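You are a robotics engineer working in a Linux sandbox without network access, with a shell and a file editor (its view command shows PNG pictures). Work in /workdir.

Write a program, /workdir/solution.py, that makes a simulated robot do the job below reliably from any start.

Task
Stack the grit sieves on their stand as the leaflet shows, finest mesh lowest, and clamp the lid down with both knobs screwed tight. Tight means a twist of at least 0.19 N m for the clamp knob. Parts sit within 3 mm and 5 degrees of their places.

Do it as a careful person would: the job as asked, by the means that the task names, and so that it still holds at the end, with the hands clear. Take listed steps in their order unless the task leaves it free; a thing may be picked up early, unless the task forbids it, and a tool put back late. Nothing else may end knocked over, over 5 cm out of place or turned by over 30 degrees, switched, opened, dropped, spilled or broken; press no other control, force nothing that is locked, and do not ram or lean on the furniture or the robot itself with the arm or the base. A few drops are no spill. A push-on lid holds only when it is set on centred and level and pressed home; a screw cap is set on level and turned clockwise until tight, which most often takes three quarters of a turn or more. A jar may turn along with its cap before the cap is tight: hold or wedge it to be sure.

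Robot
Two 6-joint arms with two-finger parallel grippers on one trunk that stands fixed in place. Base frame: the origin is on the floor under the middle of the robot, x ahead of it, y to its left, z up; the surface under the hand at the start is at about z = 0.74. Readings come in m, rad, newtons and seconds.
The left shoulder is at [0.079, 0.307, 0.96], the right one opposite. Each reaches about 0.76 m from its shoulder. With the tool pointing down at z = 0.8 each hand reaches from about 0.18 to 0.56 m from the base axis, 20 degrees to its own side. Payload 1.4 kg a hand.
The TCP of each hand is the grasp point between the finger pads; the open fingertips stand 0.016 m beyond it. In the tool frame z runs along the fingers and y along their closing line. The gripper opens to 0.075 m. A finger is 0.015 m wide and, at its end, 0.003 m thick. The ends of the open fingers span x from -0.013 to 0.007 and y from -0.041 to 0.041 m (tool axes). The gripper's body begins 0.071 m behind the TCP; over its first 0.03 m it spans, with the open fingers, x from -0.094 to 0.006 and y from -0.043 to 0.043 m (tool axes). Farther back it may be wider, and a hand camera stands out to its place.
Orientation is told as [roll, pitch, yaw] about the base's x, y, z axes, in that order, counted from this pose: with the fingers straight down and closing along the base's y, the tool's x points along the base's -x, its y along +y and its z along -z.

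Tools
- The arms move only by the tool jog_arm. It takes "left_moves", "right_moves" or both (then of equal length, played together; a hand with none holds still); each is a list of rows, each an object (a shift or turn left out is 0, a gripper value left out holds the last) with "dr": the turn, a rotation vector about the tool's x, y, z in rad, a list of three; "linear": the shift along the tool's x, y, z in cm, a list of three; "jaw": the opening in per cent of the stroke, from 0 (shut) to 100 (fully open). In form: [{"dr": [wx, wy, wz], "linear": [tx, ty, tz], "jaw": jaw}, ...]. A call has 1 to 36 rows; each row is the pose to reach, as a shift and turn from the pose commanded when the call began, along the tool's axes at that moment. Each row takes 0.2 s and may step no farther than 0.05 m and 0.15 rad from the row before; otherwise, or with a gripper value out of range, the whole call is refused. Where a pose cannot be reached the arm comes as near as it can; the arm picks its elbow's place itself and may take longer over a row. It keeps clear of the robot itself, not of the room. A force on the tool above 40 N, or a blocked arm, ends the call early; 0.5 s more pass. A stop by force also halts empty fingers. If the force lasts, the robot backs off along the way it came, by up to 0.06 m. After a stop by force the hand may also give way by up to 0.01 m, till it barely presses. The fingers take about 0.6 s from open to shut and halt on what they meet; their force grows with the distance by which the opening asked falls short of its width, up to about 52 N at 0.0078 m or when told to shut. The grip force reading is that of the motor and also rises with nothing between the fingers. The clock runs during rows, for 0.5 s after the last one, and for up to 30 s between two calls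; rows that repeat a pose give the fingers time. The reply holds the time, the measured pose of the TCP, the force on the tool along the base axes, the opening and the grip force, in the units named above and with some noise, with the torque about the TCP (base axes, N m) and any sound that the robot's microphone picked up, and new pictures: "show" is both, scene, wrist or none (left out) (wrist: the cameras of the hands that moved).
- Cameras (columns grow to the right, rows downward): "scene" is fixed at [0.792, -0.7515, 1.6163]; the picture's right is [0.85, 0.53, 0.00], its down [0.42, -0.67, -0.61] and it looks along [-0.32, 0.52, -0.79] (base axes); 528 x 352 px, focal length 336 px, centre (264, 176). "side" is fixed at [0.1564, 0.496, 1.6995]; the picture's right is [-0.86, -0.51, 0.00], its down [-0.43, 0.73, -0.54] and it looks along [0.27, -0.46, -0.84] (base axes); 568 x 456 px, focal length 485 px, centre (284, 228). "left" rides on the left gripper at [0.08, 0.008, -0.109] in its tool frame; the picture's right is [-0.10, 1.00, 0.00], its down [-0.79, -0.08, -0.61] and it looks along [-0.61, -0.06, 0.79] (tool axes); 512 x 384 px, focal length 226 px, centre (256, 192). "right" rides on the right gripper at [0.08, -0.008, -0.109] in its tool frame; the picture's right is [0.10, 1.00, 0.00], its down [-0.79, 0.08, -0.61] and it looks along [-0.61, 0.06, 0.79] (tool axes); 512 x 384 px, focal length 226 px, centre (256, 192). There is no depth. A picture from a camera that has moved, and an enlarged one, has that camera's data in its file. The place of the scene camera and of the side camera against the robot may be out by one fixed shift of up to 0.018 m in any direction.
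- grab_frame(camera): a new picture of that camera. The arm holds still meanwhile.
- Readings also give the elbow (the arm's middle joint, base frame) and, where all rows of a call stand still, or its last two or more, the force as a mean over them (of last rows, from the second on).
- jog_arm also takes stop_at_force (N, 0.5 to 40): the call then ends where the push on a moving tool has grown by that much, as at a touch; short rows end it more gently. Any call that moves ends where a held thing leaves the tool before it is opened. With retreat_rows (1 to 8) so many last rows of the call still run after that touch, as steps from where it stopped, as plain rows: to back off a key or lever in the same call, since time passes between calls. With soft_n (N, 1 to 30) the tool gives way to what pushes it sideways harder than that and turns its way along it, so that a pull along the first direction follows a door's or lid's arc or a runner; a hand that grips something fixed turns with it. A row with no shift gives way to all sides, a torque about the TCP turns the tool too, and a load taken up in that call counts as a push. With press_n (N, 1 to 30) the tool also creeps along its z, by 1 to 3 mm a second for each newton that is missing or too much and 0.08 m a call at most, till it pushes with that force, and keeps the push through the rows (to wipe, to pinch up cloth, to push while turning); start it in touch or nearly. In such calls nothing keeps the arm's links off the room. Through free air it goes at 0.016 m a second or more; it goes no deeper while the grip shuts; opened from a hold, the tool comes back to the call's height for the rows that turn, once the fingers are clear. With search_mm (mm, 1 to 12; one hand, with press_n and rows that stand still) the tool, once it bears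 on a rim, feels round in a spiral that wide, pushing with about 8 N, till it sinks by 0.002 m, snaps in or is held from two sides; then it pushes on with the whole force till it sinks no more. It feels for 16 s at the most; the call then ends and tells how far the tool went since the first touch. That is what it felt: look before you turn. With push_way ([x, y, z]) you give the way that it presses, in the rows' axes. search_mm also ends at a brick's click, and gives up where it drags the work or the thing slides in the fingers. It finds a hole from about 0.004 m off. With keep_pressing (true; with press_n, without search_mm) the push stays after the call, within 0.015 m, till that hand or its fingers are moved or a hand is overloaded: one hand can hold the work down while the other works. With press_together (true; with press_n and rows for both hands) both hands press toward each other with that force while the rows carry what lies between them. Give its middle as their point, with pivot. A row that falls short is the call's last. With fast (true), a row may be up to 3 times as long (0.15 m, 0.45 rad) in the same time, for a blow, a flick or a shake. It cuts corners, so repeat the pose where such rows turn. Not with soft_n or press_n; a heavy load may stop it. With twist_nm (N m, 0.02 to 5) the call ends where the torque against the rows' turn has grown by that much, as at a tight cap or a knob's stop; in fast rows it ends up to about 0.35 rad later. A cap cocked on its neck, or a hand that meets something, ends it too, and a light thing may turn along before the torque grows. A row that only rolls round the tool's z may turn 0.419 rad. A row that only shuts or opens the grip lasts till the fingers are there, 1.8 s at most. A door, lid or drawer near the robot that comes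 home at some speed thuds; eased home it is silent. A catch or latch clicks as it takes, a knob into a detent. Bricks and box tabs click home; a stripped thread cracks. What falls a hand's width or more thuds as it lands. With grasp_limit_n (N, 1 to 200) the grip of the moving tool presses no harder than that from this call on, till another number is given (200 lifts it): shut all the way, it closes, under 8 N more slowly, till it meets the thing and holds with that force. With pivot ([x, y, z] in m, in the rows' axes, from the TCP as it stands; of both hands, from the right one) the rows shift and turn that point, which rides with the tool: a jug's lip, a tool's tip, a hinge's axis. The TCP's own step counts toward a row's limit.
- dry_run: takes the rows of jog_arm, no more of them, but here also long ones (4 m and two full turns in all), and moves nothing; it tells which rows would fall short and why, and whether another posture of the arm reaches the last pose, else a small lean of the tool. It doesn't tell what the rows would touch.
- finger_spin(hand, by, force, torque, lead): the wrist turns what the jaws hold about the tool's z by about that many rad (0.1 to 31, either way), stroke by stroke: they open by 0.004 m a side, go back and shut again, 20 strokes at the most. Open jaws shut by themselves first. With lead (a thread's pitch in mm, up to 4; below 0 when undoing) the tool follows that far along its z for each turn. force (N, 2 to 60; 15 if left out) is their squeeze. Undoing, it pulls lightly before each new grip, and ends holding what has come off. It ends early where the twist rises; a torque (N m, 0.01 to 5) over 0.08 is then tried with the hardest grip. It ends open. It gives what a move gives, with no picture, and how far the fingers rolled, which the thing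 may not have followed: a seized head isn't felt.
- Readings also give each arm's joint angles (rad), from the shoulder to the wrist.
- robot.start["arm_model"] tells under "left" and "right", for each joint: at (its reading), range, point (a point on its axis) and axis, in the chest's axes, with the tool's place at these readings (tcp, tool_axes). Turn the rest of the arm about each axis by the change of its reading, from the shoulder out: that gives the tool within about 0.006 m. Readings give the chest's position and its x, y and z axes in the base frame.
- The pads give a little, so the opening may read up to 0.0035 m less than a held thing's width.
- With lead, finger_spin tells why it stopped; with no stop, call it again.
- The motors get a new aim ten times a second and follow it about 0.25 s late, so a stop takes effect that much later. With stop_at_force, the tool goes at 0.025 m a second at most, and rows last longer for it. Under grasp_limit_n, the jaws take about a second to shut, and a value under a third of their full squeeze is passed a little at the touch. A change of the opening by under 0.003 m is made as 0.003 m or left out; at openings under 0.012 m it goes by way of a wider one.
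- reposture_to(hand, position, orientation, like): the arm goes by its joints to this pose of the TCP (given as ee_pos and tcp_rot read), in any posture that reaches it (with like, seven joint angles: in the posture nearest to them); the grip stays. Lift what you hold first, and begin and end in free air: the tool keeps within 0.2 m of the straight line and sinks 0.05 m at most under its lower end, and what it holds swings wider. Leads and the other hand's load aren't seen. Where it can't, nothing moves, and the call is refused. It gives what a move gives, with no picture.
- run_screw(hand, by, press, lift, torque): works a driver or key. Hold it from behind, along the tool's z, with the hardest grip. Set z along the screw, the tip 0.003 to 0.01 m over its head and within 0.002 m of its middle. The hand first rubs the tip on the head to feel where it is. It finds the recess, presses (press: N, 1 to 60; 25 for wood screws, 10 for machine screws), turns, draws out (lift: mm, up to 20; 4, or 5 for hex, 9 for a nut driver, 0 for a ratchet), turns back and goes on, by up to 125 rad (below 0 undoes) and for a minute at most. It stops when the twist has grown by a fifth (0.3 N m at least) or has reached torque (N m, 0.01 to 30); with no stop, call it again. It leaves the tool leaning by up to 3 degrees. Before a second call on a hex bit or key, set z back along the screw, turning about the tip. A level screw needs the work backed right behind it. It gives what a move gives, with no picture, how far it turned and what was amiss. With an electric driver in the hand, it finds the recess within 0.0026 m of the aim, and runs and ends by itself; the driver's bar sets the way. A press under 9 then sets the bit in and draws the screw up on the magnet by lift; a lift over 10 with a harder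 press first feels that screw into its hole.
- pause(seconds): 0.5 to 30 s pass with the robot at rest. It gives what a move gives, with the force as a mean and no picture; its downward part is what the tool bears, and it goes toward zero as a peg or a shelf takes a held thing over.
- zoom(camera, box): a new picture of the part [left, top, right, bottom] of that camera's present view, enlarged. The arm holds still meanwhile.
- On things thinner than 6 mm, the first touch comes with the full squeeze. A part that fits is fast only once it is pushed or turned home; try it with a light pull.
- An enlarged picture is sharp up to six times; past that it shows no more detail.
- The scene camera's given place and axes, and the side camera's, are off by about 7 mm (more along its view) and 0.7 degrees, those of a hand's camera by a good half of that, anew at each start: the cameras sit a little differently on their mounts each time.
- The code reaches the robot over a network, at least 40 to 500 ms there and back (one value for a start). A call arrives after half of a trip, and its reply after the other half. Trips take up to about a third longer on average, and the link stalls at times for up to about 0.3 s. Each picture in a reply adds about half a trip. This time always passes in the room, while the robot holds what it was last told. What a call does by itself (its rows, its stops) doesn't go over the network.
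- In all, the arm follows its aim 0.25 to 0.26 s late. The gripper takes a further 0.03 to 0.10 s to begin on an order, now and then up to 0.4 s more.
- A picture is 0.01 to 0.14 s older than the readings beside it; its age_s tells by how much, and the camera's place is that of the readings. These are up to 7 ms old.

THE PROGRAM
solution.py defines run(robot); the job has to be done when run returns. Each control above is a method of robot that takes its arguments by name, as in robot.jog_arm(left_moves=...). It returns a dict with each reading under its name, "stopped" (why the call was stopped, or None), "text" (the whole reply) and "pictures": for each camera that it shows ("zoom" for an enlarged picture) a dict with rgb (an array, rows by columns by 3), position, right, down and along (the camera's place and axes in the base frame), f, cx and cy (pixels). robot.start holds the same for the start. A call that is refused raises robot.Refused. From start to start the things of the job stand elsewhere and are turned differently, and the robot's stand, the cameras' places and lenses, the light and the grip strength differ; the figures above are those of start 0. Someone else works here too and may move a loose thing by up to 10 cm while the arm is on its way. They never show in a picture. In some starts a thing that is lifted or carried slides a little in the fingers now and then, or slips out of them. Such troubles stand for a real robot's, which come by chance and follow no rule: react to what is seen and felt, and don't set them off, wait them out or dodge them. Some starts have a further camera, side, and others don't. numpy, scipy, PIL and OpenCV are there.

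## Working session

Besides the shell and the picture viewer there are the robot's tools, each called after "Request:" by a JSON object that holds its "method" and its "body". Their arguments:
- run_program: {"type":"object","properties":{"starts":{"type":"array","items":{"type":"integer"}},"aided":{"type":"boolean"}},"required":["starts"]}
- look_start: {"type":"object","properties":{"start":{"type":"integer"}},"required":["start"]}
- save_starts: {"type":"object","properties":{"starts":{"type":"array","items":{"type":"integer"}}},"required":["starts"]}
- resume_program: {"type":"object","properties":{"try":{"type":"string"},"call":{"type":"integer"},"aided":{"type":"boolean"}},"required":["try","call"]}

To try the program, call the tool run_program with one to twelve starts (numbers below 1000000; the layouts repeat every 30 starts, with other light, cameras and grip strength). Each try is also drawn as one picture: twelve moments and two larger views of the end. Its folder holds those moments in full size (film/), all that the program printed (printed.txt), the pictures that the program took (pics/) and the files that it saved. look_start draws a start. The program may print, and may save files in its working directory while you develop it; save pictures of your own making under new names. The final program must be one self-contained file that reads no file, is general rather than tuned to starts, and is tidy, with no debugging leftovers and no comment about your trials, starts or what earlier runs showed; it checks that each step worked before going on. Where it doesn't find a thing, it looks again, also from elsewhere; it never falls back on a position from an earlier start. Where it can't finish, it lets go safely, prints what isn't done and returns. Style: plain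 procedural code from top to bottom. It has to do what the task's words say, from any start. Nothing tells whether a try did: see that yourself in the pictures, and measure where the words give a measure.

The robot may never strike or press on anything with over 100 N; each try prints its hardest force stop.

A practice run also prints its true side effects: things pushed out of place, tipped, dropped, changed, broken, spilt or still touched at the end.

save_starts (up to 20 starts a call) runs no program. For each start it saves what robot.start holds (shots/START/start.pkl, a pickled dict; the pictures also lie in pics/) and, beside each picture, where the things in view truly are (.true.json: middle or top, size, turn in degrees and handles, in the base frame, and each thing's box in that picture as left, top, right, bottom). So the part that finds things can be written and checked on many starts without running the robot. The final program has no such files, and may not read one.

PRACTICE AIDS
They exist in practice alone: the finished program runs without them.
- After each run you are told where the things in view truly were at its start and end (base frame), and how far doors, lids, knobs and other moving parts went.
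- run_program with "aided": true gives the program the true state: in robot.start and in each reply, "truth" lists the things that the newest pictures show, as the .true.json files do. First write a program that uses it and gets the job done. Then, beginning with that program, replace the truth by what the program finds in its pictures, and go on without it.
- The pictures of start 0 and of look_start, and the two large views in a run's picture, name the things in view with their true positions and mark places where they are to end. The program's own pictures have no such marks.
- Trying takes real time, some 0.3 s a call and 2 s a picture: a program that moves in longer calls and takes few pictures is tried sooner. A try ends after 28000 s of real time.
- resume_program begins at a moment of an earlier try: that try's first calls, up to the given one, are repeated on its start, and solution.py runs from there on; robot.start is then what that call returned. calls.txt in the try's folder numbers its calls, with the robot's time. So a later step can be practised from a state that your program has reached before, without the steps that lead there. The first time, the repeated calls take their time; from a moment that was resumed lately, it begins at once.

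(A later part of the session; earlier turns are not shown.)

View /workdir/runs/002_start0/pics/001_zoom.png

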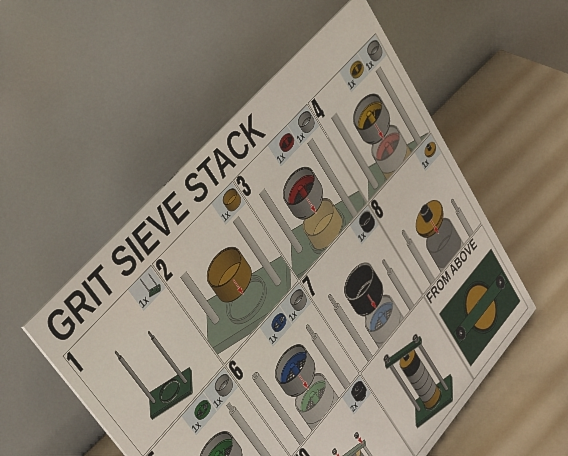

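View /workdir/runs/002_start0/pics/002_zoom.png

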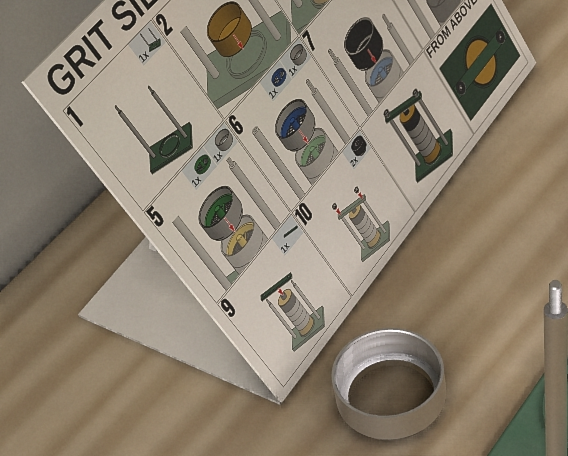

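View /workdir/runs/002_start0/pics/003_zoom.png

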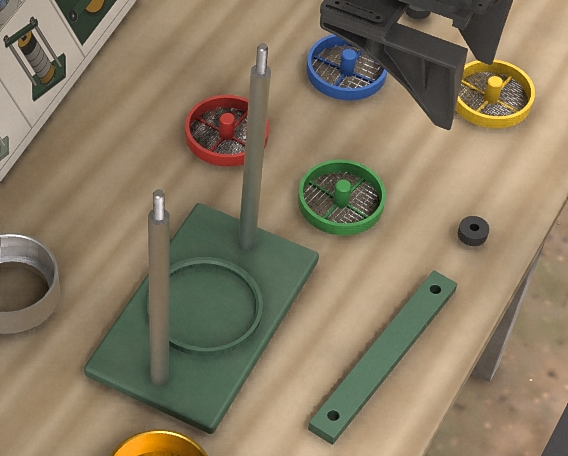

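View /workdir/runs/002_start0/pics/005_zoom.png

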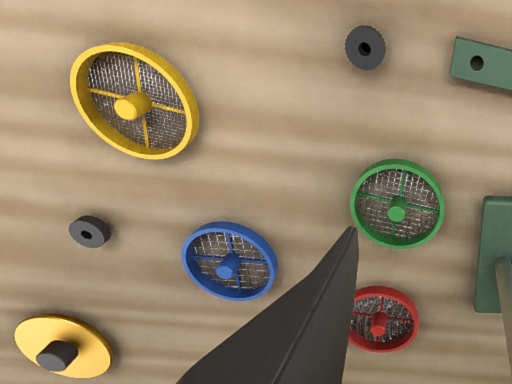

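View /workdir/runs/002_start0/film.png

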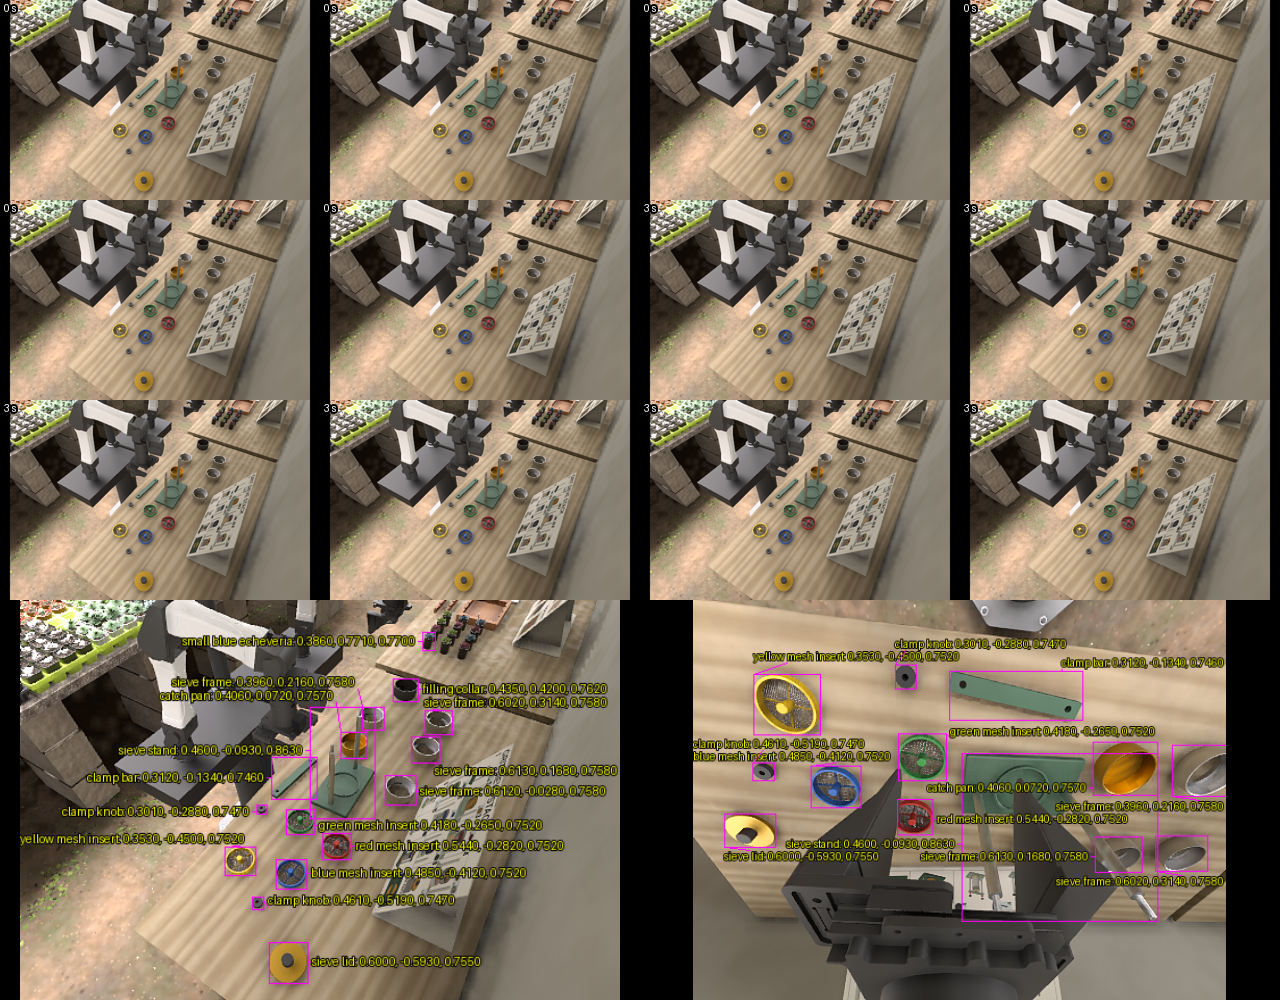

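```bash
cd /workdir; cat > /tmp/a.py <<'E'
import json,pickle,glob
import numpy as np
for s in range(20):
    T={}
    for f in sorted(glob.glob(f'shots/{s}/pics/*.true.json')):
        for t in json.load(open(f))['things']:
            T[(t['name'],tuple(t['centre']))]=t
    st=pickle.load(open(f'shots/{s}/start.pkl','rb'))
    print('=====',s, list(st['pictures'].keys()), st['left_ee_pos'], st['right_ee_pos'], st['chest position'])
    for k,t in sorted(T.items()):
        print('  ',t['name'],t['centre'],t['size'],t['yaw'])
E
python3 /tmp/a.py > /tmp/layouts.txt; head -c 9000 /tmp/layouts.txt; grep ===== /tmp/layouts.txt
```

```text
===== 0 ['scene', 'right', 'left', 'side'] [0.2945, 0.4098, 0.9781] [0.3257, -0.2232, 0.9787] [-0.0001, 0.0001, 0.9599]
   blue mesh insert [0.485, -0.412, 0.752] [0.077, 0.077, 0.024] -91.0
   catch pan [0.406, 0.072, 0.757] [0.084, 0.084, 0.034] -90.0
   clamp bar [0.312, -0.134, 0.746] [0.19, 0.024, 0.012] 83.0
   clamp knob [0.301, -0.288, 0.747] [0.026, 0.026, 0.015] 163.0
   clamp knob [0.461, -0.519, 0.747] [0.026, 0.026, 0.015] 54.0
   filling collar [0.435, 0.42, 0.762] [0.084, 0.084, 0.044] -5.0
   green mesh insert [0.418, -0.265, 0.752] [0.077, 0.077, 0.024] -100.0
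   red mesh insert [0.544, -0.282, 0.752] [0.077, 0.077, 0.024] 84.0
   sieve frame [0.396, 0.216, 0.758] [0.084, 0.084, 0.036] 94.0
   sieve frame [0.602, 0.314, 0.758] [0.084, 0.084, 0.036] -63.0
   sieve frame [0.612, -0.028, 0.758] [0.084, 0.084, 0.036] -87.0
   sieve frame [0.613, 0.168, 0.758] [0.084, 0.084, 0.036] 44.0
   sieve lid [0.6, -0.593, 0.755] [0.084, 0.084, 0.03] 14.0
   sieve stand [0.46, -0.093, 0.863] [0.2, 0.12, 0.246] -88.0
   small blue echeveria [0.386, 0.771, 0.77] [0.04, 0.04, 0.06] -90.0
   yellow mesh insert [0.353, -0.45, 0.752] [0.077, 0.077, 0.024] 171.0
===== 1 ['scene', 'right', 'left', 'side'] [0.3153, 0.348, 0.9787] [0.3084, -0.3286, 1.0313] [-0.0, -0.0001, 0.9599]
   blue mesh insert [0.498, -0.548, 0.752] [0.077, 0.077, 0.024] -136.0
   catch pan [0.364, -0.057, 0.757] [0.084, 0.084, 0.034] -74.0
   clamp bar [0.259, -0.379, 0.746] [0.19, 0.024, 0.012] 78.0
   clamp knob [0.387, -0.632, 0.747] [0.026, 0.026, 0.015] 25.0
   clamp knob [0.395, -0.492, 0.747] [0.026, 0.026, 0.015] -157.0
   filling collar [0.297, 0.236, 0.762] [0.084, 0.084, 0.044] 111.0
   green mesh insert [0.276, -0.208, 0.752] [0.077, 0.077, 0.024] 51.0
   red mesh insert [0.451, -0.377, 0.752] [0.077, 0.077, 0.024] 23.0
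   sieve frame [0.306, 0.072, 0.758] [0.084, 0.084, 0.036] -78.0
   sieve frame [0.44, 0.07, 0.758] [0.084, 0.084, 0.036] -103.0
   sieve frame [0.468, 0.209, 0.758] [0.084, 0.084, 0.036] 141.0
   sieve frame [0.52, -0.064, 0.758] [0.084, 0.084, 0.036] -24.0
   sieve lid [0.334, -0.76, 0.755] [0.084, 0.084, 0.03] -156.0
   sieve stand [0.504, -0.221, 0.863] [0.2, 0.12, 0.246] 9.0
   small blue echeveria [0.336, 0.621, 0.77] [0.04, 0.04, 0.06] -90.0
   yellow mesh insert [0.308, -0.578, 0.752] [0.077, 0.077, 0.024] -81.0
===== 2 ['scene', 'right', 'left', 'side'] [0.274, -0.0064, 0.9789] [0.1914, -0.5235, 0.9783] [-0.0001, -0.0, 0.9602]
   blue mesh insert [0.618, -0.535, 0.752] [0.077, 0.077, 0.024] 121.0
   catch pan [0.334, -0.02, 0.757] [0.084, 0.084, 0.034] -22.0
   clamp bar [0.651, -0.216, 0.746] [0.19, 0.024, 0.012] 100.0
   clamp knob [0.3, -0.413, 0.747] [0.026, 0.026, 0.015] 75.0
   clamp knob [0.524, -0.542, 0.747] [0.026, 0.026, 0.015] 38.0
   filling collar [0.429, 0.215, 0.762] [0.084, 0.084, 0.044] 14.0
   green mesh insert [0.419, -0.418, 0.752] [0.077, 0.077, 0.024] 102.0
   red mesh insert [0.546, -0.416, 0.752] [0.077, 0.077, 0.024] -68.0
   sieve frame [0.344, -0.192, 0.758] [0.084, 0.084, 0.036] 44.0
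   sieve frame [0.358, 0.099, 0.758] [0.084, 0.084, 0.036] 5.0
   sieve frame [0.497, 0.058, 0.758] [0.084, 0.084, 0.036] -150.0
   sieve frame [0.702, 0.251, 0.758] [0.084, 0.084, 0.036] 146.0
   sieve lid [0.554, -0.69, 0.755] [0.084, 0.084, 0.03] 116.0
   sieve stand [0.496, -0.2, 0.863] [0.2, 0.12, 0.246] -90.0
   yellow mesh insert [0.411, -0.541, 0.752] [0.077, 0.077, 0.024] -8.0
===== 3 ['scene', 'right', 'left', 'side'] [0.2978, 0.1502, 0.9801] [0.2742, -0.4457, 0.9804] [0.0, -0.0001, 0.9599]
   blue mesh insert [0.476, -0.258, 0.752] [0.077, 0.077, 0.024] -173.0
   catch pan [0.464, 0.227, 0.757] [0.084, 0.084, 0.034] -77.0
   clamp bar [0.388, 0.048, 0.746] [0.19, 0.024, 0.012] -90.0
   clamp knob [0.441, -0.113, 0.747] [0.026, 0.026, 0.015] 106.0
   clamp knob [0.604, -0.124, 0.747] [0.026, 0.026, 0.015] -58.0
   filling collar [0.279, 0.339, 0.762] [0.084, 0.084, 0.044] 85.0
   green mesh insert [0.295, -0.184, 0.752] [0.077, 0.077, 0.024] -145.0
   red mesh insert [0.522, -0.126, 0.752] [0.077, 0.077, 0.024] -95.0
   sieve frame [0.304, 0.098, 0.758] [0.084, 0.084, 0.036] -145.0
   sieve frame [0.325, 0.481, 0.758] [0.084, 0.084, 0.036] -144.0
   sieve frame [0.478, 0.399, 0.758] [0.084, 0.084, 0.036] 112.0
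   sieve frame [0.605, 0.3, 0.758] [0.084, 0.084, 0.036] -2.0
   sieve lid [0.577, -0.417, 0.755] [0.084, 0.084, 0.03] 177.0
   sieve stand [0.535, 0.049, 0.863] [0.2, 0.12, 0.246] -139.0
   yellow mesh insert [0.417, -0.425, 0.752] [0.077, 0.077, 0.024] 37.0
===== 4 ['scene', 'right', 'left', 'side'] [0.3154, 0.347, 0.9759] [0.158, -0.5439, 0.9797] [0.0, 0.0001, 0.9599]
   blue mesh insert [0.533, -0.495, 0.752] [0.077, 0.077, 0.024] 62.0
   catch pan [0.423, -0.126, 0.757] [0.084, 0.084, 0.034] -86.0
   clamp bar [0.297, -0.237, 0.746] [0.19, 0.024, 0.012] -71.0
   clamp knob [0.44, -0.638, 0.747] [0.026, 0.026, 0.015] -137.0
   clamp knob [0.561, -0.678, 0.747] [0.026, 0.026, 0.015] 10.0
   filling collar [0.385, 0.186, 0.762] [0.084, 0.084, 0.044] -140.0
   green mesh insert [0.413, -0.747, 0.752] [0.077, 0.077, 0.024] 178.0
   red mesh insert [0.421, -0.418, 0.752] [0.077, 0.077, 0.024] 8.0
   sieve frame [0.372, 0.056, 0.758] [0.084, 0.084, 0.036] 8.0
   sieve frame [0.543, -0.122, 0.758] [0.084, 0.084, 0.036] 31.0
   sieve frame [0.585, 0.025, 0.758] [0.084, 0.084, 0.036] 4.0
   sieve frame [0.619, 0.184, 0.758] [0.084, 0.084, 0.036] 24.0
   sieve lid [0.514, -0.774, 0.755] [0.084, 0.084, 0.03] -7.0
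   sieve stand [0.471, -0.285, 0.863] [0.2, 0.12, 0.246] -180.0
   small blue echeveria [0.386, 0.571, 0.77] [0.04, 0.04, 0.06] -90.0
   yellow mesh insert [0.35, -0.517, 0.752] [0.077, 0.077, 0.024] -89.0
===== 5 ['scene', 'right', 'left', 'side'] [0.311, 0.2427, 0.9799] [0.2996, -0.396, 0.9781] [0.0001, -0.0001, 0.96]
   blue mesh insert [0.403, -0.112, 0.752] [0.077, 0.077, 0.024] 7.0
   catch pan [0.264, 0.269, 0.757] [0.084, 0.084, 0.034] 95.0
   clamp bar [0.238, 0.109, 0.746] [0.19, 0.024, 0.012] 88.0
   clamp knob [0.531, -0.188, 0.747] [0.026, 0.026, 0.015] 154.0
   clamp knob [0.56, -0.417, 0.747] [0.026, 0.026, 0.015] -168.0
   filling collar [0.366, 0.572, 0.762] [0.084, 0.084, 0.044] 50.0
   green mesh insert [0.568, 0.064, 0.752] [0.077, 0.077, 0.024] 5.0
   red mesh insert [0.53, -0.08, 0.752] [0.077, 0.077, 0.024] -6.0
   sieve frame [0.271, 0.431, 0.758] [0.084, 0.084, 0.036] 176.0
   sieve frame [0.404, 0.435, 0.758] [0.084, 0.084, 0.036] 30.0
   sieve frame [0.485, 0.568, 0.758] [0.084, 0.084, 0.036] 91.0
   sieve frame [0.571, 0.408, 0.758] [0.084, 0.084, 0.036] -9.0
   sieve lid [0.445, -0.287, 0.755] [0.084, 0.084, 0.03] -33.0
   sieve stand [0.406, 0.14, 0.863] [0.2, 0.12, 0.246] 4.0
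   yellow mesh insert [0.288, -0.171, 0.752] [0.077, 0.077, 0.024] 73.0
===== 6 ['scene', 'right', 'left', 'side'] [0.2928, 0.1591, 0.979] [0.3111, -0.1219, 0.9789] [-0.0, -0.0002, 0.9601]
   blue mesh insert [0.46, -0.234, 0.752] [0.077, 0.077, 0.024] -88.0
   catch pan [0.247, 0.158, 0.757] [0.084, 0.084, 0.034] -172.0
   clamp bar [0.348, 0.074, 0.746] [0.19, 0.024, 0.012] -81.0
   clamp knob [0.323, -0.24, 0.747] [0.026, 0.026, 0.015] -63.0
   clamp knob [0.615, -0.301, 0.747] [0.026, 0.026, 0.015] -95.0
   filling collar [0.328, 0.465, 0.762] [0.084, 0.084, 0.044] -65.0
   green mesh insert [0.365, -0.165, 0.752] [0.077, 0.077, 0.024] -178.0
   leaflet [0.707, -0.022, 0.873] [0.42, 0.193, 0.265] -102.0
   red mesh insert [0.47, -0.128, 0.752] [0.077, 0.077, 0.024] -95.0
   sieve frame [0.304, 0.275, 0.758] [0.084, 0.084, 0.036] 110.0
   sieve frame [0.455, 0.35, 0.758] [0.084, 0.084, 0.036] -176.0
   sieve frame [0.464, 0.225, 0.758] [0.084, 0.084, 0.036] -76.0
   sieve frame [0.559, 0.513, 0.758] [0.084, 0.084, 0.036] -124.0
   sieve lid [0.248, -0.142, 0.755] [0.084, 0.084, 0.03] -79.0
   sieve stand [0.477, 0.054, 0.863] [0.2, 0.12, 0.246] -85.0
   yellow mesh insert [0.294, -0.347, 0.752] [0.077, 0.077, 0.024] -163.0
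===== 7 ['scene', 'right', 'left', 'side'] [0.3379, 0.2058, 0.9787] [0.277, -0.4373, 0.9776] [0.0001, 0.0001, 0.96]
   blue mesh insert [0.546, -0.24, 0.752] [0.077, 0.077, 0.024] -112.0
   catch pan [0.289, 0.209, 0.757] [0.084, 0.084, 0.034] 109.0
   clamp bar [0.485, -0.122, 0.746] [0.19, 0.024, 0.012] -156.0
   clamp knob [0.376, -0.46, 0.747] [0.026, 0.026, 0.015] 131.0
   clamp knob [0.449, -0.246, 0.747] [0.026, 0.026, 0.015] 28.0
   filling collar [0.282, 0.436, 0.762] [0.084, 0.084, 0.044] 47.0
   green mesh insert [0.295, -0.126, 0.752] [0.077, 0.077, 0.024] 70.0
   leaflet [0.726, 0.027, 0.873] [0.42, 0.193, 0.265] -89.0
   red mesh insert [0.32, 0.046, 0.752] [0.077, 0.077, 0.024] -78.0
   sieve frame [0.433, 0.366, 0.758] [0.084, 0.084, 0.036] -115.0
   sieve frame [0.49, 0.517, 0.758] [0.084, 0.084, 0.036] -128.0
   sieve frame [0.546, 0.231, 0.758] [0.084, 0.084, 0.036] -10.0
   sieve frame [0.611, 0.367, 0.758] [0.084, 0.084, 0.036] 40.0
   sieve lid [0.532, -0.===== 0 ['scene', 'right', 'left', 'side'] [0.2945, 0.4098, 0.9781] [0.3257, -0.2232, 0.9787] [-0.0001, 0.0001, 0.9599]
===== 1 ['scene', 'right', 'left', 'side'] [0.3153, 0.348, 0.9787] [0.3084, -0.3286, 1.0313] [-0.0, -0.0001, 0.9599]
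===== 2 ['scene', 'right', 'left', 'side'] [0.274, -0.0064, 0.9789] [0.1914, -0.5235, 0.9783] [-0.0001, -0.0, 0.9602]
===== 3 ['scene', 'right', 'left', 'side'] [0.2978, 0.1502, 0.9801] [0.2742, -0.4457, 0.9804] [0.0, -0.0001, 0.9599]
===== 4 ['scene', 'right', 'left', 'side'] [0.3154, 0.347, 0.9759] [0.158, -0.5439, 0.9797] [0.0, 0.0001, 0.9599]
===== 5 ['scene', 'right', 'left', 'side'] [0.311, 0.2427, 0.9799] [0.2996, -0.396, 0.9781] [0.0001, -0.0001, 0.96]
===== 6 ['scene', 'right', 'left', 'side'] [0.2928, 0.1591, 0.979] [0.3111, -0.1219, 0.9789] [-0.0, -0.0002, 0.9601]
===== 7 ['scene', 'right', 'left', 'side'] [0.3379, 0.2058, 0.9787] [0.277, -0.4373, 0.9776] [0.0001, 0.0001, 0.96]
===== 8 ['scene', 'right', 'left', 'side'] [0.3292, 0.2182, 0.9791] [0.2672, -0.0593, 0.9789] [0.0, 0.0, 0.9599]
===== 9 ['scene', 'right', 'left', 'side'] [0.2813, 0.1797, 1.0192] [0.2614, -0.0764, 1.0029] [-0.0, 0.0001, 0.9601]
===== 10 ['scene', 'right', 'left', 'side'] [0.3353, 0.2088, 0.9798] [0.2657, -0.0656, 0.9797] [-0.0, 0.0, 0.96]
===== 11 ['scene', 'right', 'left', 'side'] [0.3287, 0.2177, 0.9792] [0.3133, -0.1153, 0.9791] [0.0001, 0.0001, 0.96]
===== 12 ['scene', 'right', 'left', 'side'] [0.3094, 0.2413, 1.0229] [0.2705, -0.0419, 0.98] [0.0, 0.0, 0.9601]
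===== 13 ['scene', 'right', 'left', 'side'] [0.3097, 0.1248, 0.9791] [0.2657, -0.452, 0.9781] [0.0001, 0.0, 0.9601]
===== 14 ['scene', 'right', 'left', 'side'] [0.3059, 0.3835, 0.9774] [0.31, -0.3382, 0.9797] [0.0001, 0.0001, 0.96]
===== 15 ['scene', 'right', 'left', 'side'] [0.2977, 0.1485, 0.98] [0.3127, -0.1174, 0.98] [0.0002, -0.0001, 0.96]
===== 16 ['scene', 'right', 'left', 'side'] [0.2342, 0.4941, 0.9789] [0.2831, -0.4281, 0.9756] [-0.0001, 0.0001, 0.96]
===== 17 ['scene', 'right', 'left', 'side'] [0.3056, 0.2475, 1.0282] [0.294, -0.4091, 0.977] [-0.0, 0.0001, 0.9601]
===== 18 ['scene', 'right', 'left', 'side'] [0.3036, 0.1388, 0.98] [0.2924, -0.1605, 0.9799] [0.0001, 0.0002, 0.96]
===== 19 ['scene', 'right', 'left', 'side'] [0.272, -0.0128, 0.9804] [0.2859, -0.379, 0.9798] [0.0001, 0.0, 0.9601]
```

```bash
cd /workdir; cat > /tmp/a.py <<'E'
import pickle
import numpy as np, cv2
ims=[]
for s in range(20):
    st=pickle.load(open(f'shots/{s}/start.pkl','rb'))
    im=st['pictures']['scene']['rgb'].copy()
    print(s,im.shape, st['pictures']['scene']['position'], st['pictures']['scene']['f'], st['pictures']['left']['f'],st['pictures']['left']['rgb'].shape)
    im=cv2.resize(im,(528,352))
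    cv2.putText(im,str(s),(5,25),0,0.9,(255,0,0),2)
    ims.append(im)
for k in range(2):
    rows=[np.hstack(ims[k*9+i*3:k*9+i*3+3]) for i in range(3)]
    cv2.imwrite(f'/tmp/sc{k}.png',np.vstack(rows)[:,:,::-1])
E
python3 /tmp/a.py
```

```text
0 (352, 528, 3) [ 0.792  -0.7515  1.6163] 335.6 225.5 (384, 512, 3)
1 (352, 528, 3) [-0.0882 -0.9997  1.4308] 355.8 225.5 (384, 512, 3)
2 (352, 528, 3) [ 0.7802 -0.9153  1.6482] 349.1 225.5 (384, 512, 3)
3 (352, 528, 3) [0.8088 0.7362 1.4443] 412.8 225.5 (384, 512, 3)
4 (352, 528, 3) [ 0.1245 -0.8867  1.6822] 318.9 225.5 (384, 512, 3)
5 (352, 528, 3) [ 0.6669 -0.6186  1.5809] 309.3 225.5 (384, 512, 3)
6 (352, 528, 3) [ 0.7631 -0.5862  1.5375] 360.7 225.5 (384, 512, 3)
7 (352, 528, 3) [ 0.5504 -0.7677  1.4841] 335.3 225.5 (384, 512, 3)
8 (352, 528, 3) [ 0.7154 -0.586   1.4998] 359.1 225.5 (384, 512, 3)
9 (352, 528, 3) [0.3323 0.8706 1.5601] 438.6 225.5 (384, 512, 3)
10 (352, 528, 3) [0.136  0.8665 1.5446] 420.7 225.5 (384, 512, 3)
11 (352, 528, 3) [0.6895 0.667  1.681 ] 318.4 225.5 (384, 512, 3)
12 (352, 528, 3) [0.1778 0.9672 1.3911] 390.3 225.5 (384, 512, 3)
13 (352, 528, 3) [0.1088 1.1681 1.6996] 483.6 225.5 (384, 512, 3)
14 (352, 528, 3) [0.6653 0.533  1.6134] 338.5 225.5 (384, 512, 3)
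15 (352, 528, 3) [ 0.7625 -0.4903  1.6885] 334.6 225.5 (384, 512, 3)
16 (352, 528, 3) [ 0.775  -1.2346  1.9917] 483.6 225.5 (384, 512, 3)
17 (352, 528, 3) [ 0.6884 -0.499   1.7005] 356.5 225.5 (384, 512, 3)
18 (352, 528, 3) [0.2257 0.7252 1.4957] 341.9 225.5 (384, 512, 3)
19 (352, 528, 3) [-0.4984 -0.9447  1.6616] 483.6 225.5 (384, 512, 3)
```

View /tmp/sc0.png

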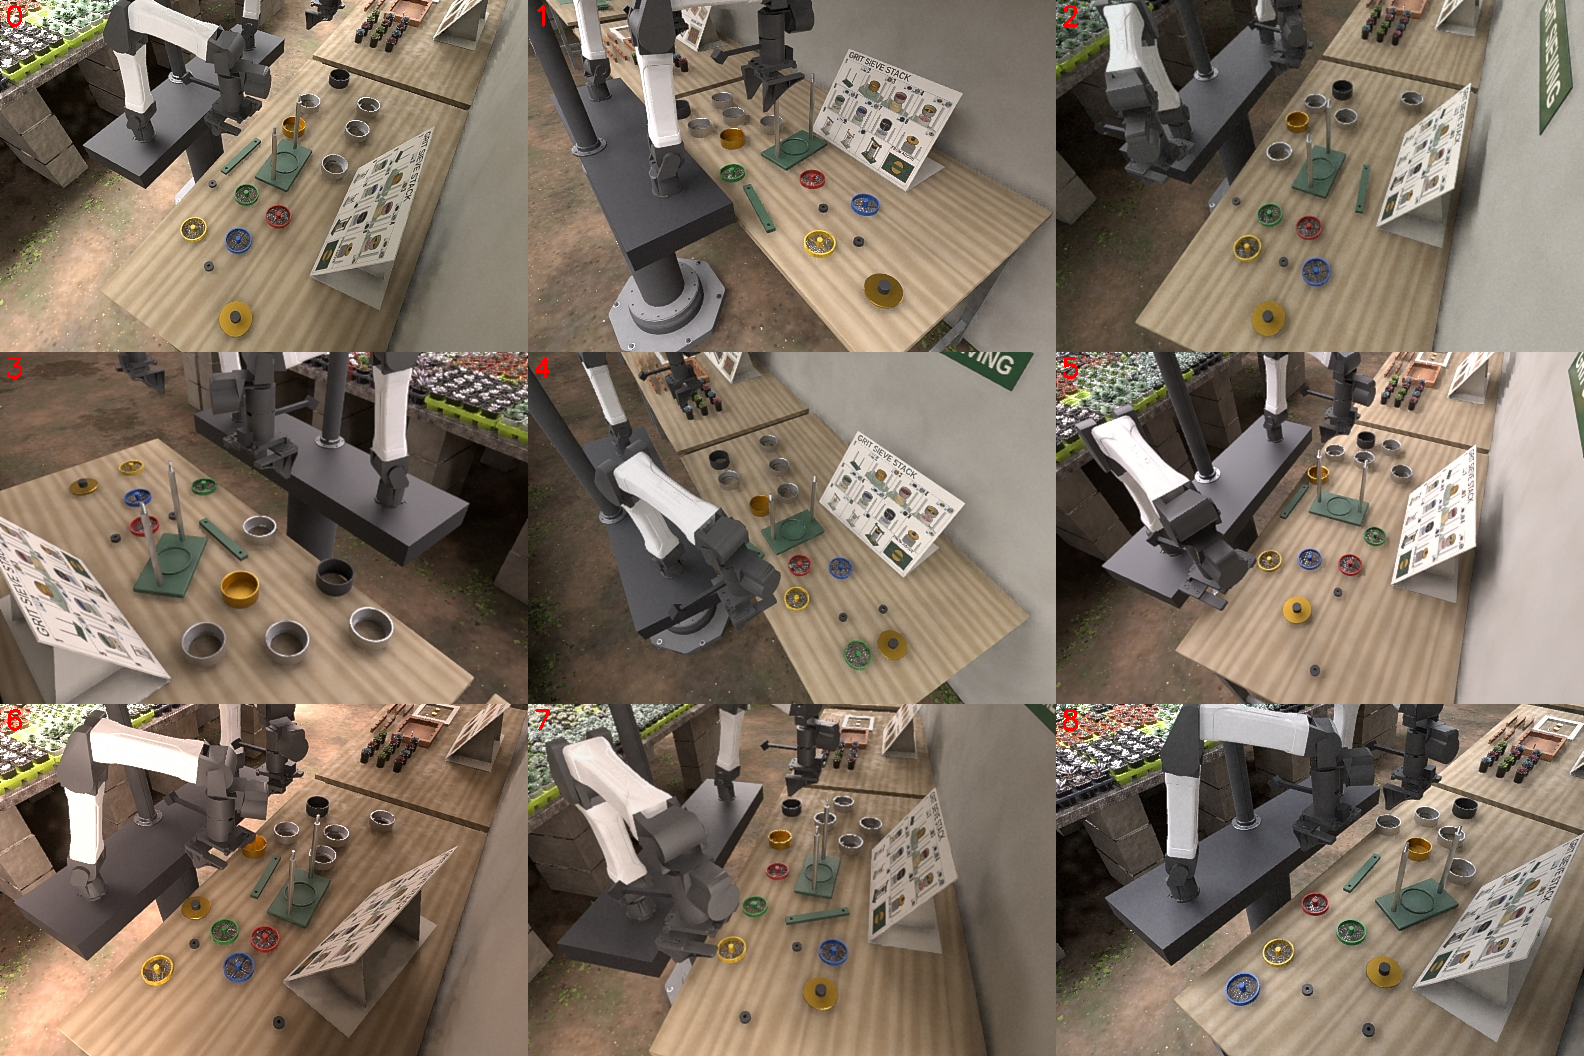

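View /tmp/sc1.png

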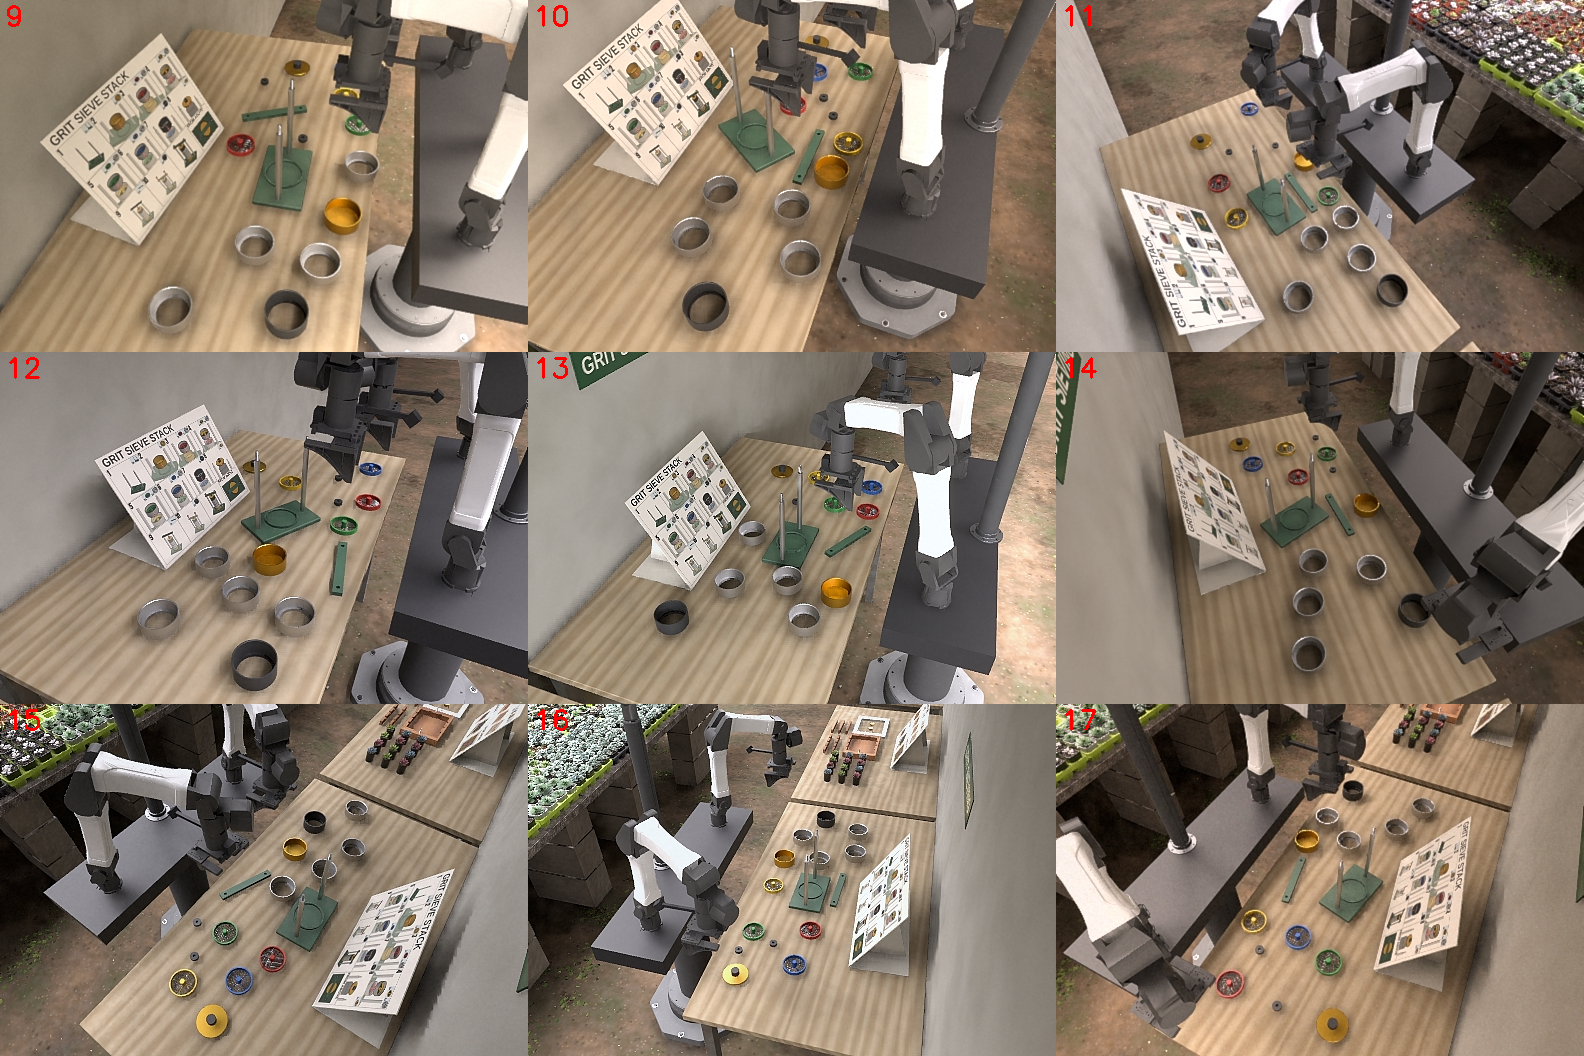

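```bash
cd /workdir; python3 -c "import matplotlib; print(matplotlib.__version__)"; pip list 2>/dev/null | head -50; cat > /tmp/a.py <<'E'
import json,pickle,glob
import numpy as np, cv2
ims=[]
col={'sieve frame':(160,160,160),'catch pan':(0,140,255),'filling collar':(0,0,0),'sieve lid':(0,200,220),'red mesh insert':(0,0,255),'green mesh insert':(0,180,0),'blue mesh insert':(255,0,0),'yellow mesh insert':(0,230,255),'clamp knob':(0,0,0),'clamp bar':(0,100,0),'sieve stand':(0,100,0),'leaflet':(200,200,200)}
for s in range(20):
    T={}
    for f in sorted(glob.glob(f'shots/{s}/pics/*.true.json')):
        for t in json.load(open(f))['things']:
            T[(t['name'],tuple(t['centre']))]=t
    S=230
    im=np.full((230,400,3),255,np.uint8)
    P=lambda x,y:(int(200-y*S),int(210-x*S))
    for y in(.3,-.3):
        cv2.circle(im,P(.06,y),3,(0,0,0),-1);cv2.circle(im,P(.06,y),int(.6*S),(220,220,220),1)
    for t in T.values():
        c=col.get(t['name'],(255,0,255))
        x,y,_=t['centre']
        if t['size'][0]==t['size'][1]: cv2.circle(im,P(x,y),int(t['size'][0]/2*S),c,-1 if 'insert' in t['name'] else 2)
        else:
            a=np.radians(t['yaw']);u=np.array([np.cos(a),np.sin(a)])*t['size'][0]/2;v=np.array([-np.sin(a),np.cos(a)])*t['size'][1]/2
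            p=[P(*(np.array([x,y])+i*u+j*v)) for i,j in((1,1),(1,-1),(-1,-1),(-1,1))]
            cv2.polylines(im,[np.array(p)],True,c,2)
        if t['name']=='sieve stand': print(s,t['centre'],t['yaw'],t['size'])
    cv2.putText(im,str(s),(5,25),0,0.7,(255,0,0),2)
    cv2.rectangle(im,(0,0),(399,229),(0,0,0),1)
    ims.append(im)
cv2.imwrite('/tmp/lay.png',np.vstack([np.hstack(ims[i*4:i*4+4]) for i in range(5)]))
E
python3 /tmp/a.py; grep -v ==== /tmp/layouts.txt | sed -E 's/\[[^]]*\] (\[[^]]*\]).*/\1/' | sort | uniq -c
```

```text
0 [0.46, -0.093, 0.863] -88.0 [0.2, 0.12, 0.246]
1 [0.504, -0.221, 0.863] 9.0 [0.2, 0.12, 0.246]
2 [0.496, -0.2, 0.863] -90.0 [0.2, 0.12, 0.246]
3 [0.535, 0.049, 0.863] -139.0 [0.2, 0.12, 0.246]
4 [0.471, -0.285, 0.863] -180.0 [0.2, 0.12, 0.246]
5 [0.406, 0.14, 0.863] 4.0 [0.2, 0.12, 0.246]
6 [0.477, 0.054, 0.863] -85.0 [0.2, 0.12, 0.246]
7 [0.459, 0.057, 0.863] -92.0 [0.2, 0.12, 0.246]
8 [0.486, 0.125, 0.863] -115.0 [0.2, 0.12, 0.246]
9 [0.468, 0.135, 0.863] -88.0 [0.2, 0.12, 0.246]
10 [0.488, 0.143, 0.863] 145.0 [0.2, 0.12, 0.246]
11 [0.488, 0.104, 0.863] -87.0 [0.2, 0.12, 0.246]
12 [0.513, 0.11, 0.863] 58.0 [0.2, 0.12, 0.246]
13 [0.496, 0.1, 0.863] -90.0 [0.2, 0.12, 0.246]
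14 [0.5, -0.171, 0.863] -160.0 [0.2, 0.12, 0.246]
15 [0.579, 0.002, 0.863] -87.0 [0.2, 0.12, 0.246]
16 [0.496, 0.1, 0.863] -90.0 [0.2, 0.12, 0.246]
17 [0.487, 0.142, 0.863] -102.0 [0.2, 0.12, 0.246]
18 [0.557, 0.003, 0.863] -95.0 [0.2, 0.12, 0.246]
19 [0.459, -0.263, 0.863] -8.0 [0.2, 0.12, 0.246]
     20    blue mesh insert [0.077, 0.077, 0.024]
     20    catch pan [0.084, 0.084, 0.034]
     20    clamp bar [0.19, 0.024, 0.012]
     40    clamp knob [0.026, 0.026, 0.015]
     20    filling collar [0.084, 0.084, 0.044]
     20    green mesh insert [0.077, 0.077, 0.024]
      4    leaflet [0.42, 0.193, 0.265]
     20    red mesh insert [0.077, 0.077, 0.024]
     80    sieve frame [0.084, 0.084, 0.036]
     20    sieve lid [0.084, 0.084, 0.03]
     20    sieve stand [0.2, 0.12, 0.246]
      4    small blue echeveria [0.04, 0.04, 0.06]
     20    yellow mesh insert [0.077, 0.077, 0.024]Traceback (most recent call last):
  File "<string>", line 1, in <module>
    import matplotlib; print(matplotlib.__version__)
    ^^^^^^^^^^^^^^^^^
ModuleNotFoundError: No module named 'matplotlib'
```

View /tmp/lay.png

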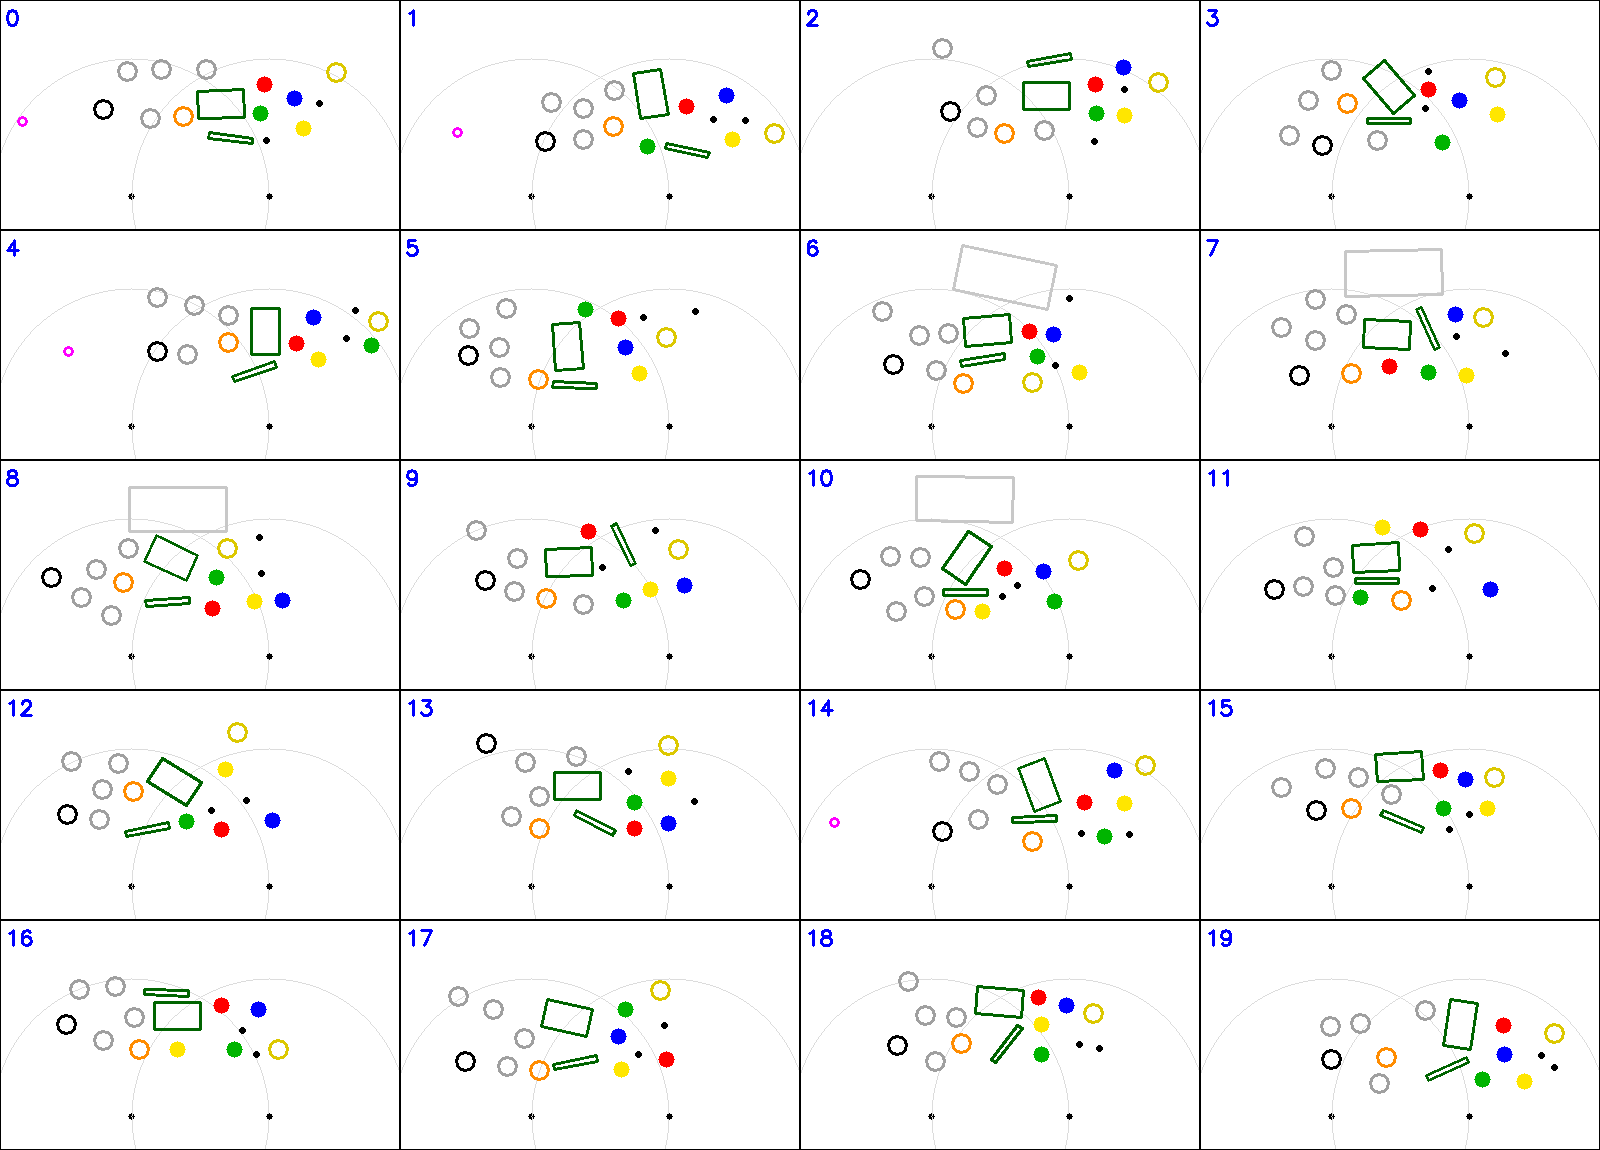

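```bash
mkdir -p /workdir/dev && cd /workdir/dev; cat > /tmp/a.py <<'E'
import pickle, numpy as np
from scipy.spatial.transform import Rotation as Ro
np.set_printoptions(precision=4,suppress=True,linewidth=150)
for s in (0,1,2,5):
  st=pickle.load(open(f'/workdir/shots/{s}/start.pkl','rb'))
  for h in('left','right'):
    m=st['arm_model'][h]
    P=np.array(m['point']);A=np.array(m['axis']);q=np.array(m['at'])
    # undo to q=0
    T=np.eye(4);T[:3,:3]=np.array(m['tool_axes']).T;T[:3,3]=m['tcp']
    for j in range(6,-1,-1):
        if j==2: continue
        R=Ro.from_rotvec(-A[j]/np.linalg.norm(A[j])*q[j]).as_matrix()
        for k in range(j+1,7):
            P[k]=P[j]+R@(P[k]-P[j]);A[k]=R@A[k]
        T[:3,3]=P[j]+R@(T[:3,3]-P[j]);T[:3,:3]=R@T[:3,:3]
    if s==0: print(h);print(np.hstack([P,A]));print(T)
    else: print(h,T[:3,3],P[[3,4,5,6]].ravel())
    c=st['pictures'][h]
    Rt=Ro.from_euler('xyz',st[h+'_tcp_rot']).as_matrix()@np.diag([-1,1,-1])
    print('cam',Rt.T@(np.array(c['position'])-st[h+'_ee_pos']),Rt.T@c['right'],Rt.T@c['down'],Rt.T@c['along'])
E
python3 /tmp/a.py
```

```text
left
[[ 0.06    0.3    -0.0409  0.      0.     -1.    ]
 [ 0.08    0.3     0.      0.      1.      0.    ]
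 [ 0.08    0.3     0.      0.      0.      0.    ]
 [ 0.08    0.3     0.264   0.      1.      0.    ]
 [ 0.02    0.3     0.509   0.      1.     -0.    ]
 [-0.0194  0.3     0.583  -1.      0.      0.0002]
 [ 0.02    0.2647  0.583  -0.      1.     -0.0001]]
[[ 1.      0.0003  0.      0.064 ]
 [ 0.      0.0001 -1.      0.1338]
 [-0.0003  1.      0.0001  0.5831]
 [ 0.      0.      0.      1.    ]]
cam [ 0.0807  0.008  -0.1093] [-0.0992  0.9951  0.0019] [-0.7876 -0.0773 -0.6114] [-0.6081 -0.0622  0.7913]
right
[[ 0.06   -0.3    -0.0409  0.      0.      1.    ]
 [ 0.08   -0.3     0.     -0.0001  1.0001  0.    ]
 [ 0.08   -0.3     0.      0.      0.      0.    ]
 [ 0.08   -0.2999  0.264  -0.0001  1.0001  0.    ]
 [ 0.02   -0.3     0.5091 -0.0001  1.0001  0.    ]
 [-0.0195 -0.3     0.583   1.0001  0.0001 -0.0001]
 [ 0.0201 -0.2647  0.583  -0.0001  1.     -0.    ]]
[[ 1.     -0.0002 -0.0001  0.064 ]
 [ 0.0001 -0.      1.     -0.1337]
 [-0.0001 -1.     -0.      0.583 ]
 [ 0.      0.      0.      1.    ]]
cam [ 0.0806 -0.0071 -0.1093] [ 0.0957  0.9954 -0.0001] [-0.7879  0.0757 -0.6111] [-0.6083  0.0585  0.7915]
left [0.064  0.1337 0.583 ] [ 0.08    0.3     0.264   0.02    0.3     0.5091 -0.0195  0.3     0.5831  0.02    0.2647  0.5831]
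cam [ 0.0809  0.0079 -0.1092] [-0.0976  0.9952  0.0003] [-0.7865 -0.0771 -0.6127] [-0.6097 -0.0599  0.7903]
right [ 0.064  -0.1337  0.5829] [ 0.08   -0.3     0.264   0.02   -0.3     0.5089 -0.0195 -0.3     0.5829  0.02   -0.2647  0.583 ]
cam [ 0.0808 -0.0069 -0.109 ] [ 0.0987  0.9951 -0.0004] [-0.7869  0.0777 -0.6123] [-0.6092  0.0607  0.7907]
left [0.064  0.1337 0.5829] [ 0.08    0.2999  0.264   0.02    0.3     0.509  -0.0195  0.3     0.583   0.02    0.2647  0.583 ]
cam [ 0.0809  0.0079 -0.1094] [-0.0957  0.9954 -0.0003] [-0.7874 -0.076  -0.6117] [-0.609  -0.0584  0.7911]
right [ 0.064  -0.1337  0.583 ] [ 0.08   -0.3     0.264   0.02   -0.3     0.509  -0.0195 -0.3     0.5831  0.0199 -0.2648  0.583 ]
cam [ 0.0805 -0.0068 -0.1092] [ 0.0985  0.995  -0.0007] [-0.7862  0.0774 -0.6132] [-0.6102  0.0609  0.7899]
left [0.0639 0.1338 0.5831] [ 0.0799  0.3     0.264   0.0199  0.3     0.509  -0.0196  0.3     0.5831  0.0199  0.2647  0.5831]
cam [ 0.0807  0.0077 -0.1092] [-0.0997  0.995  -0.0004] [-0.7868 -0.079  -0.6121] [-0.6091 -0.0607  0.7908]
right [ 0.064  -0.1337  0.5829] [ 0.08   -0.3     0.264   0.02   -0.3     0.5089 -0.0196 -0.3     0.583   0.02   -0.2647  0.5829]
cam [ 0.0805 -0.007  -0.1089] [ 0.0966  0.9954 -0.0004] [-0.7866  0.0761 -0.6128] [-0.6099  0.0595  0.7903]
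```

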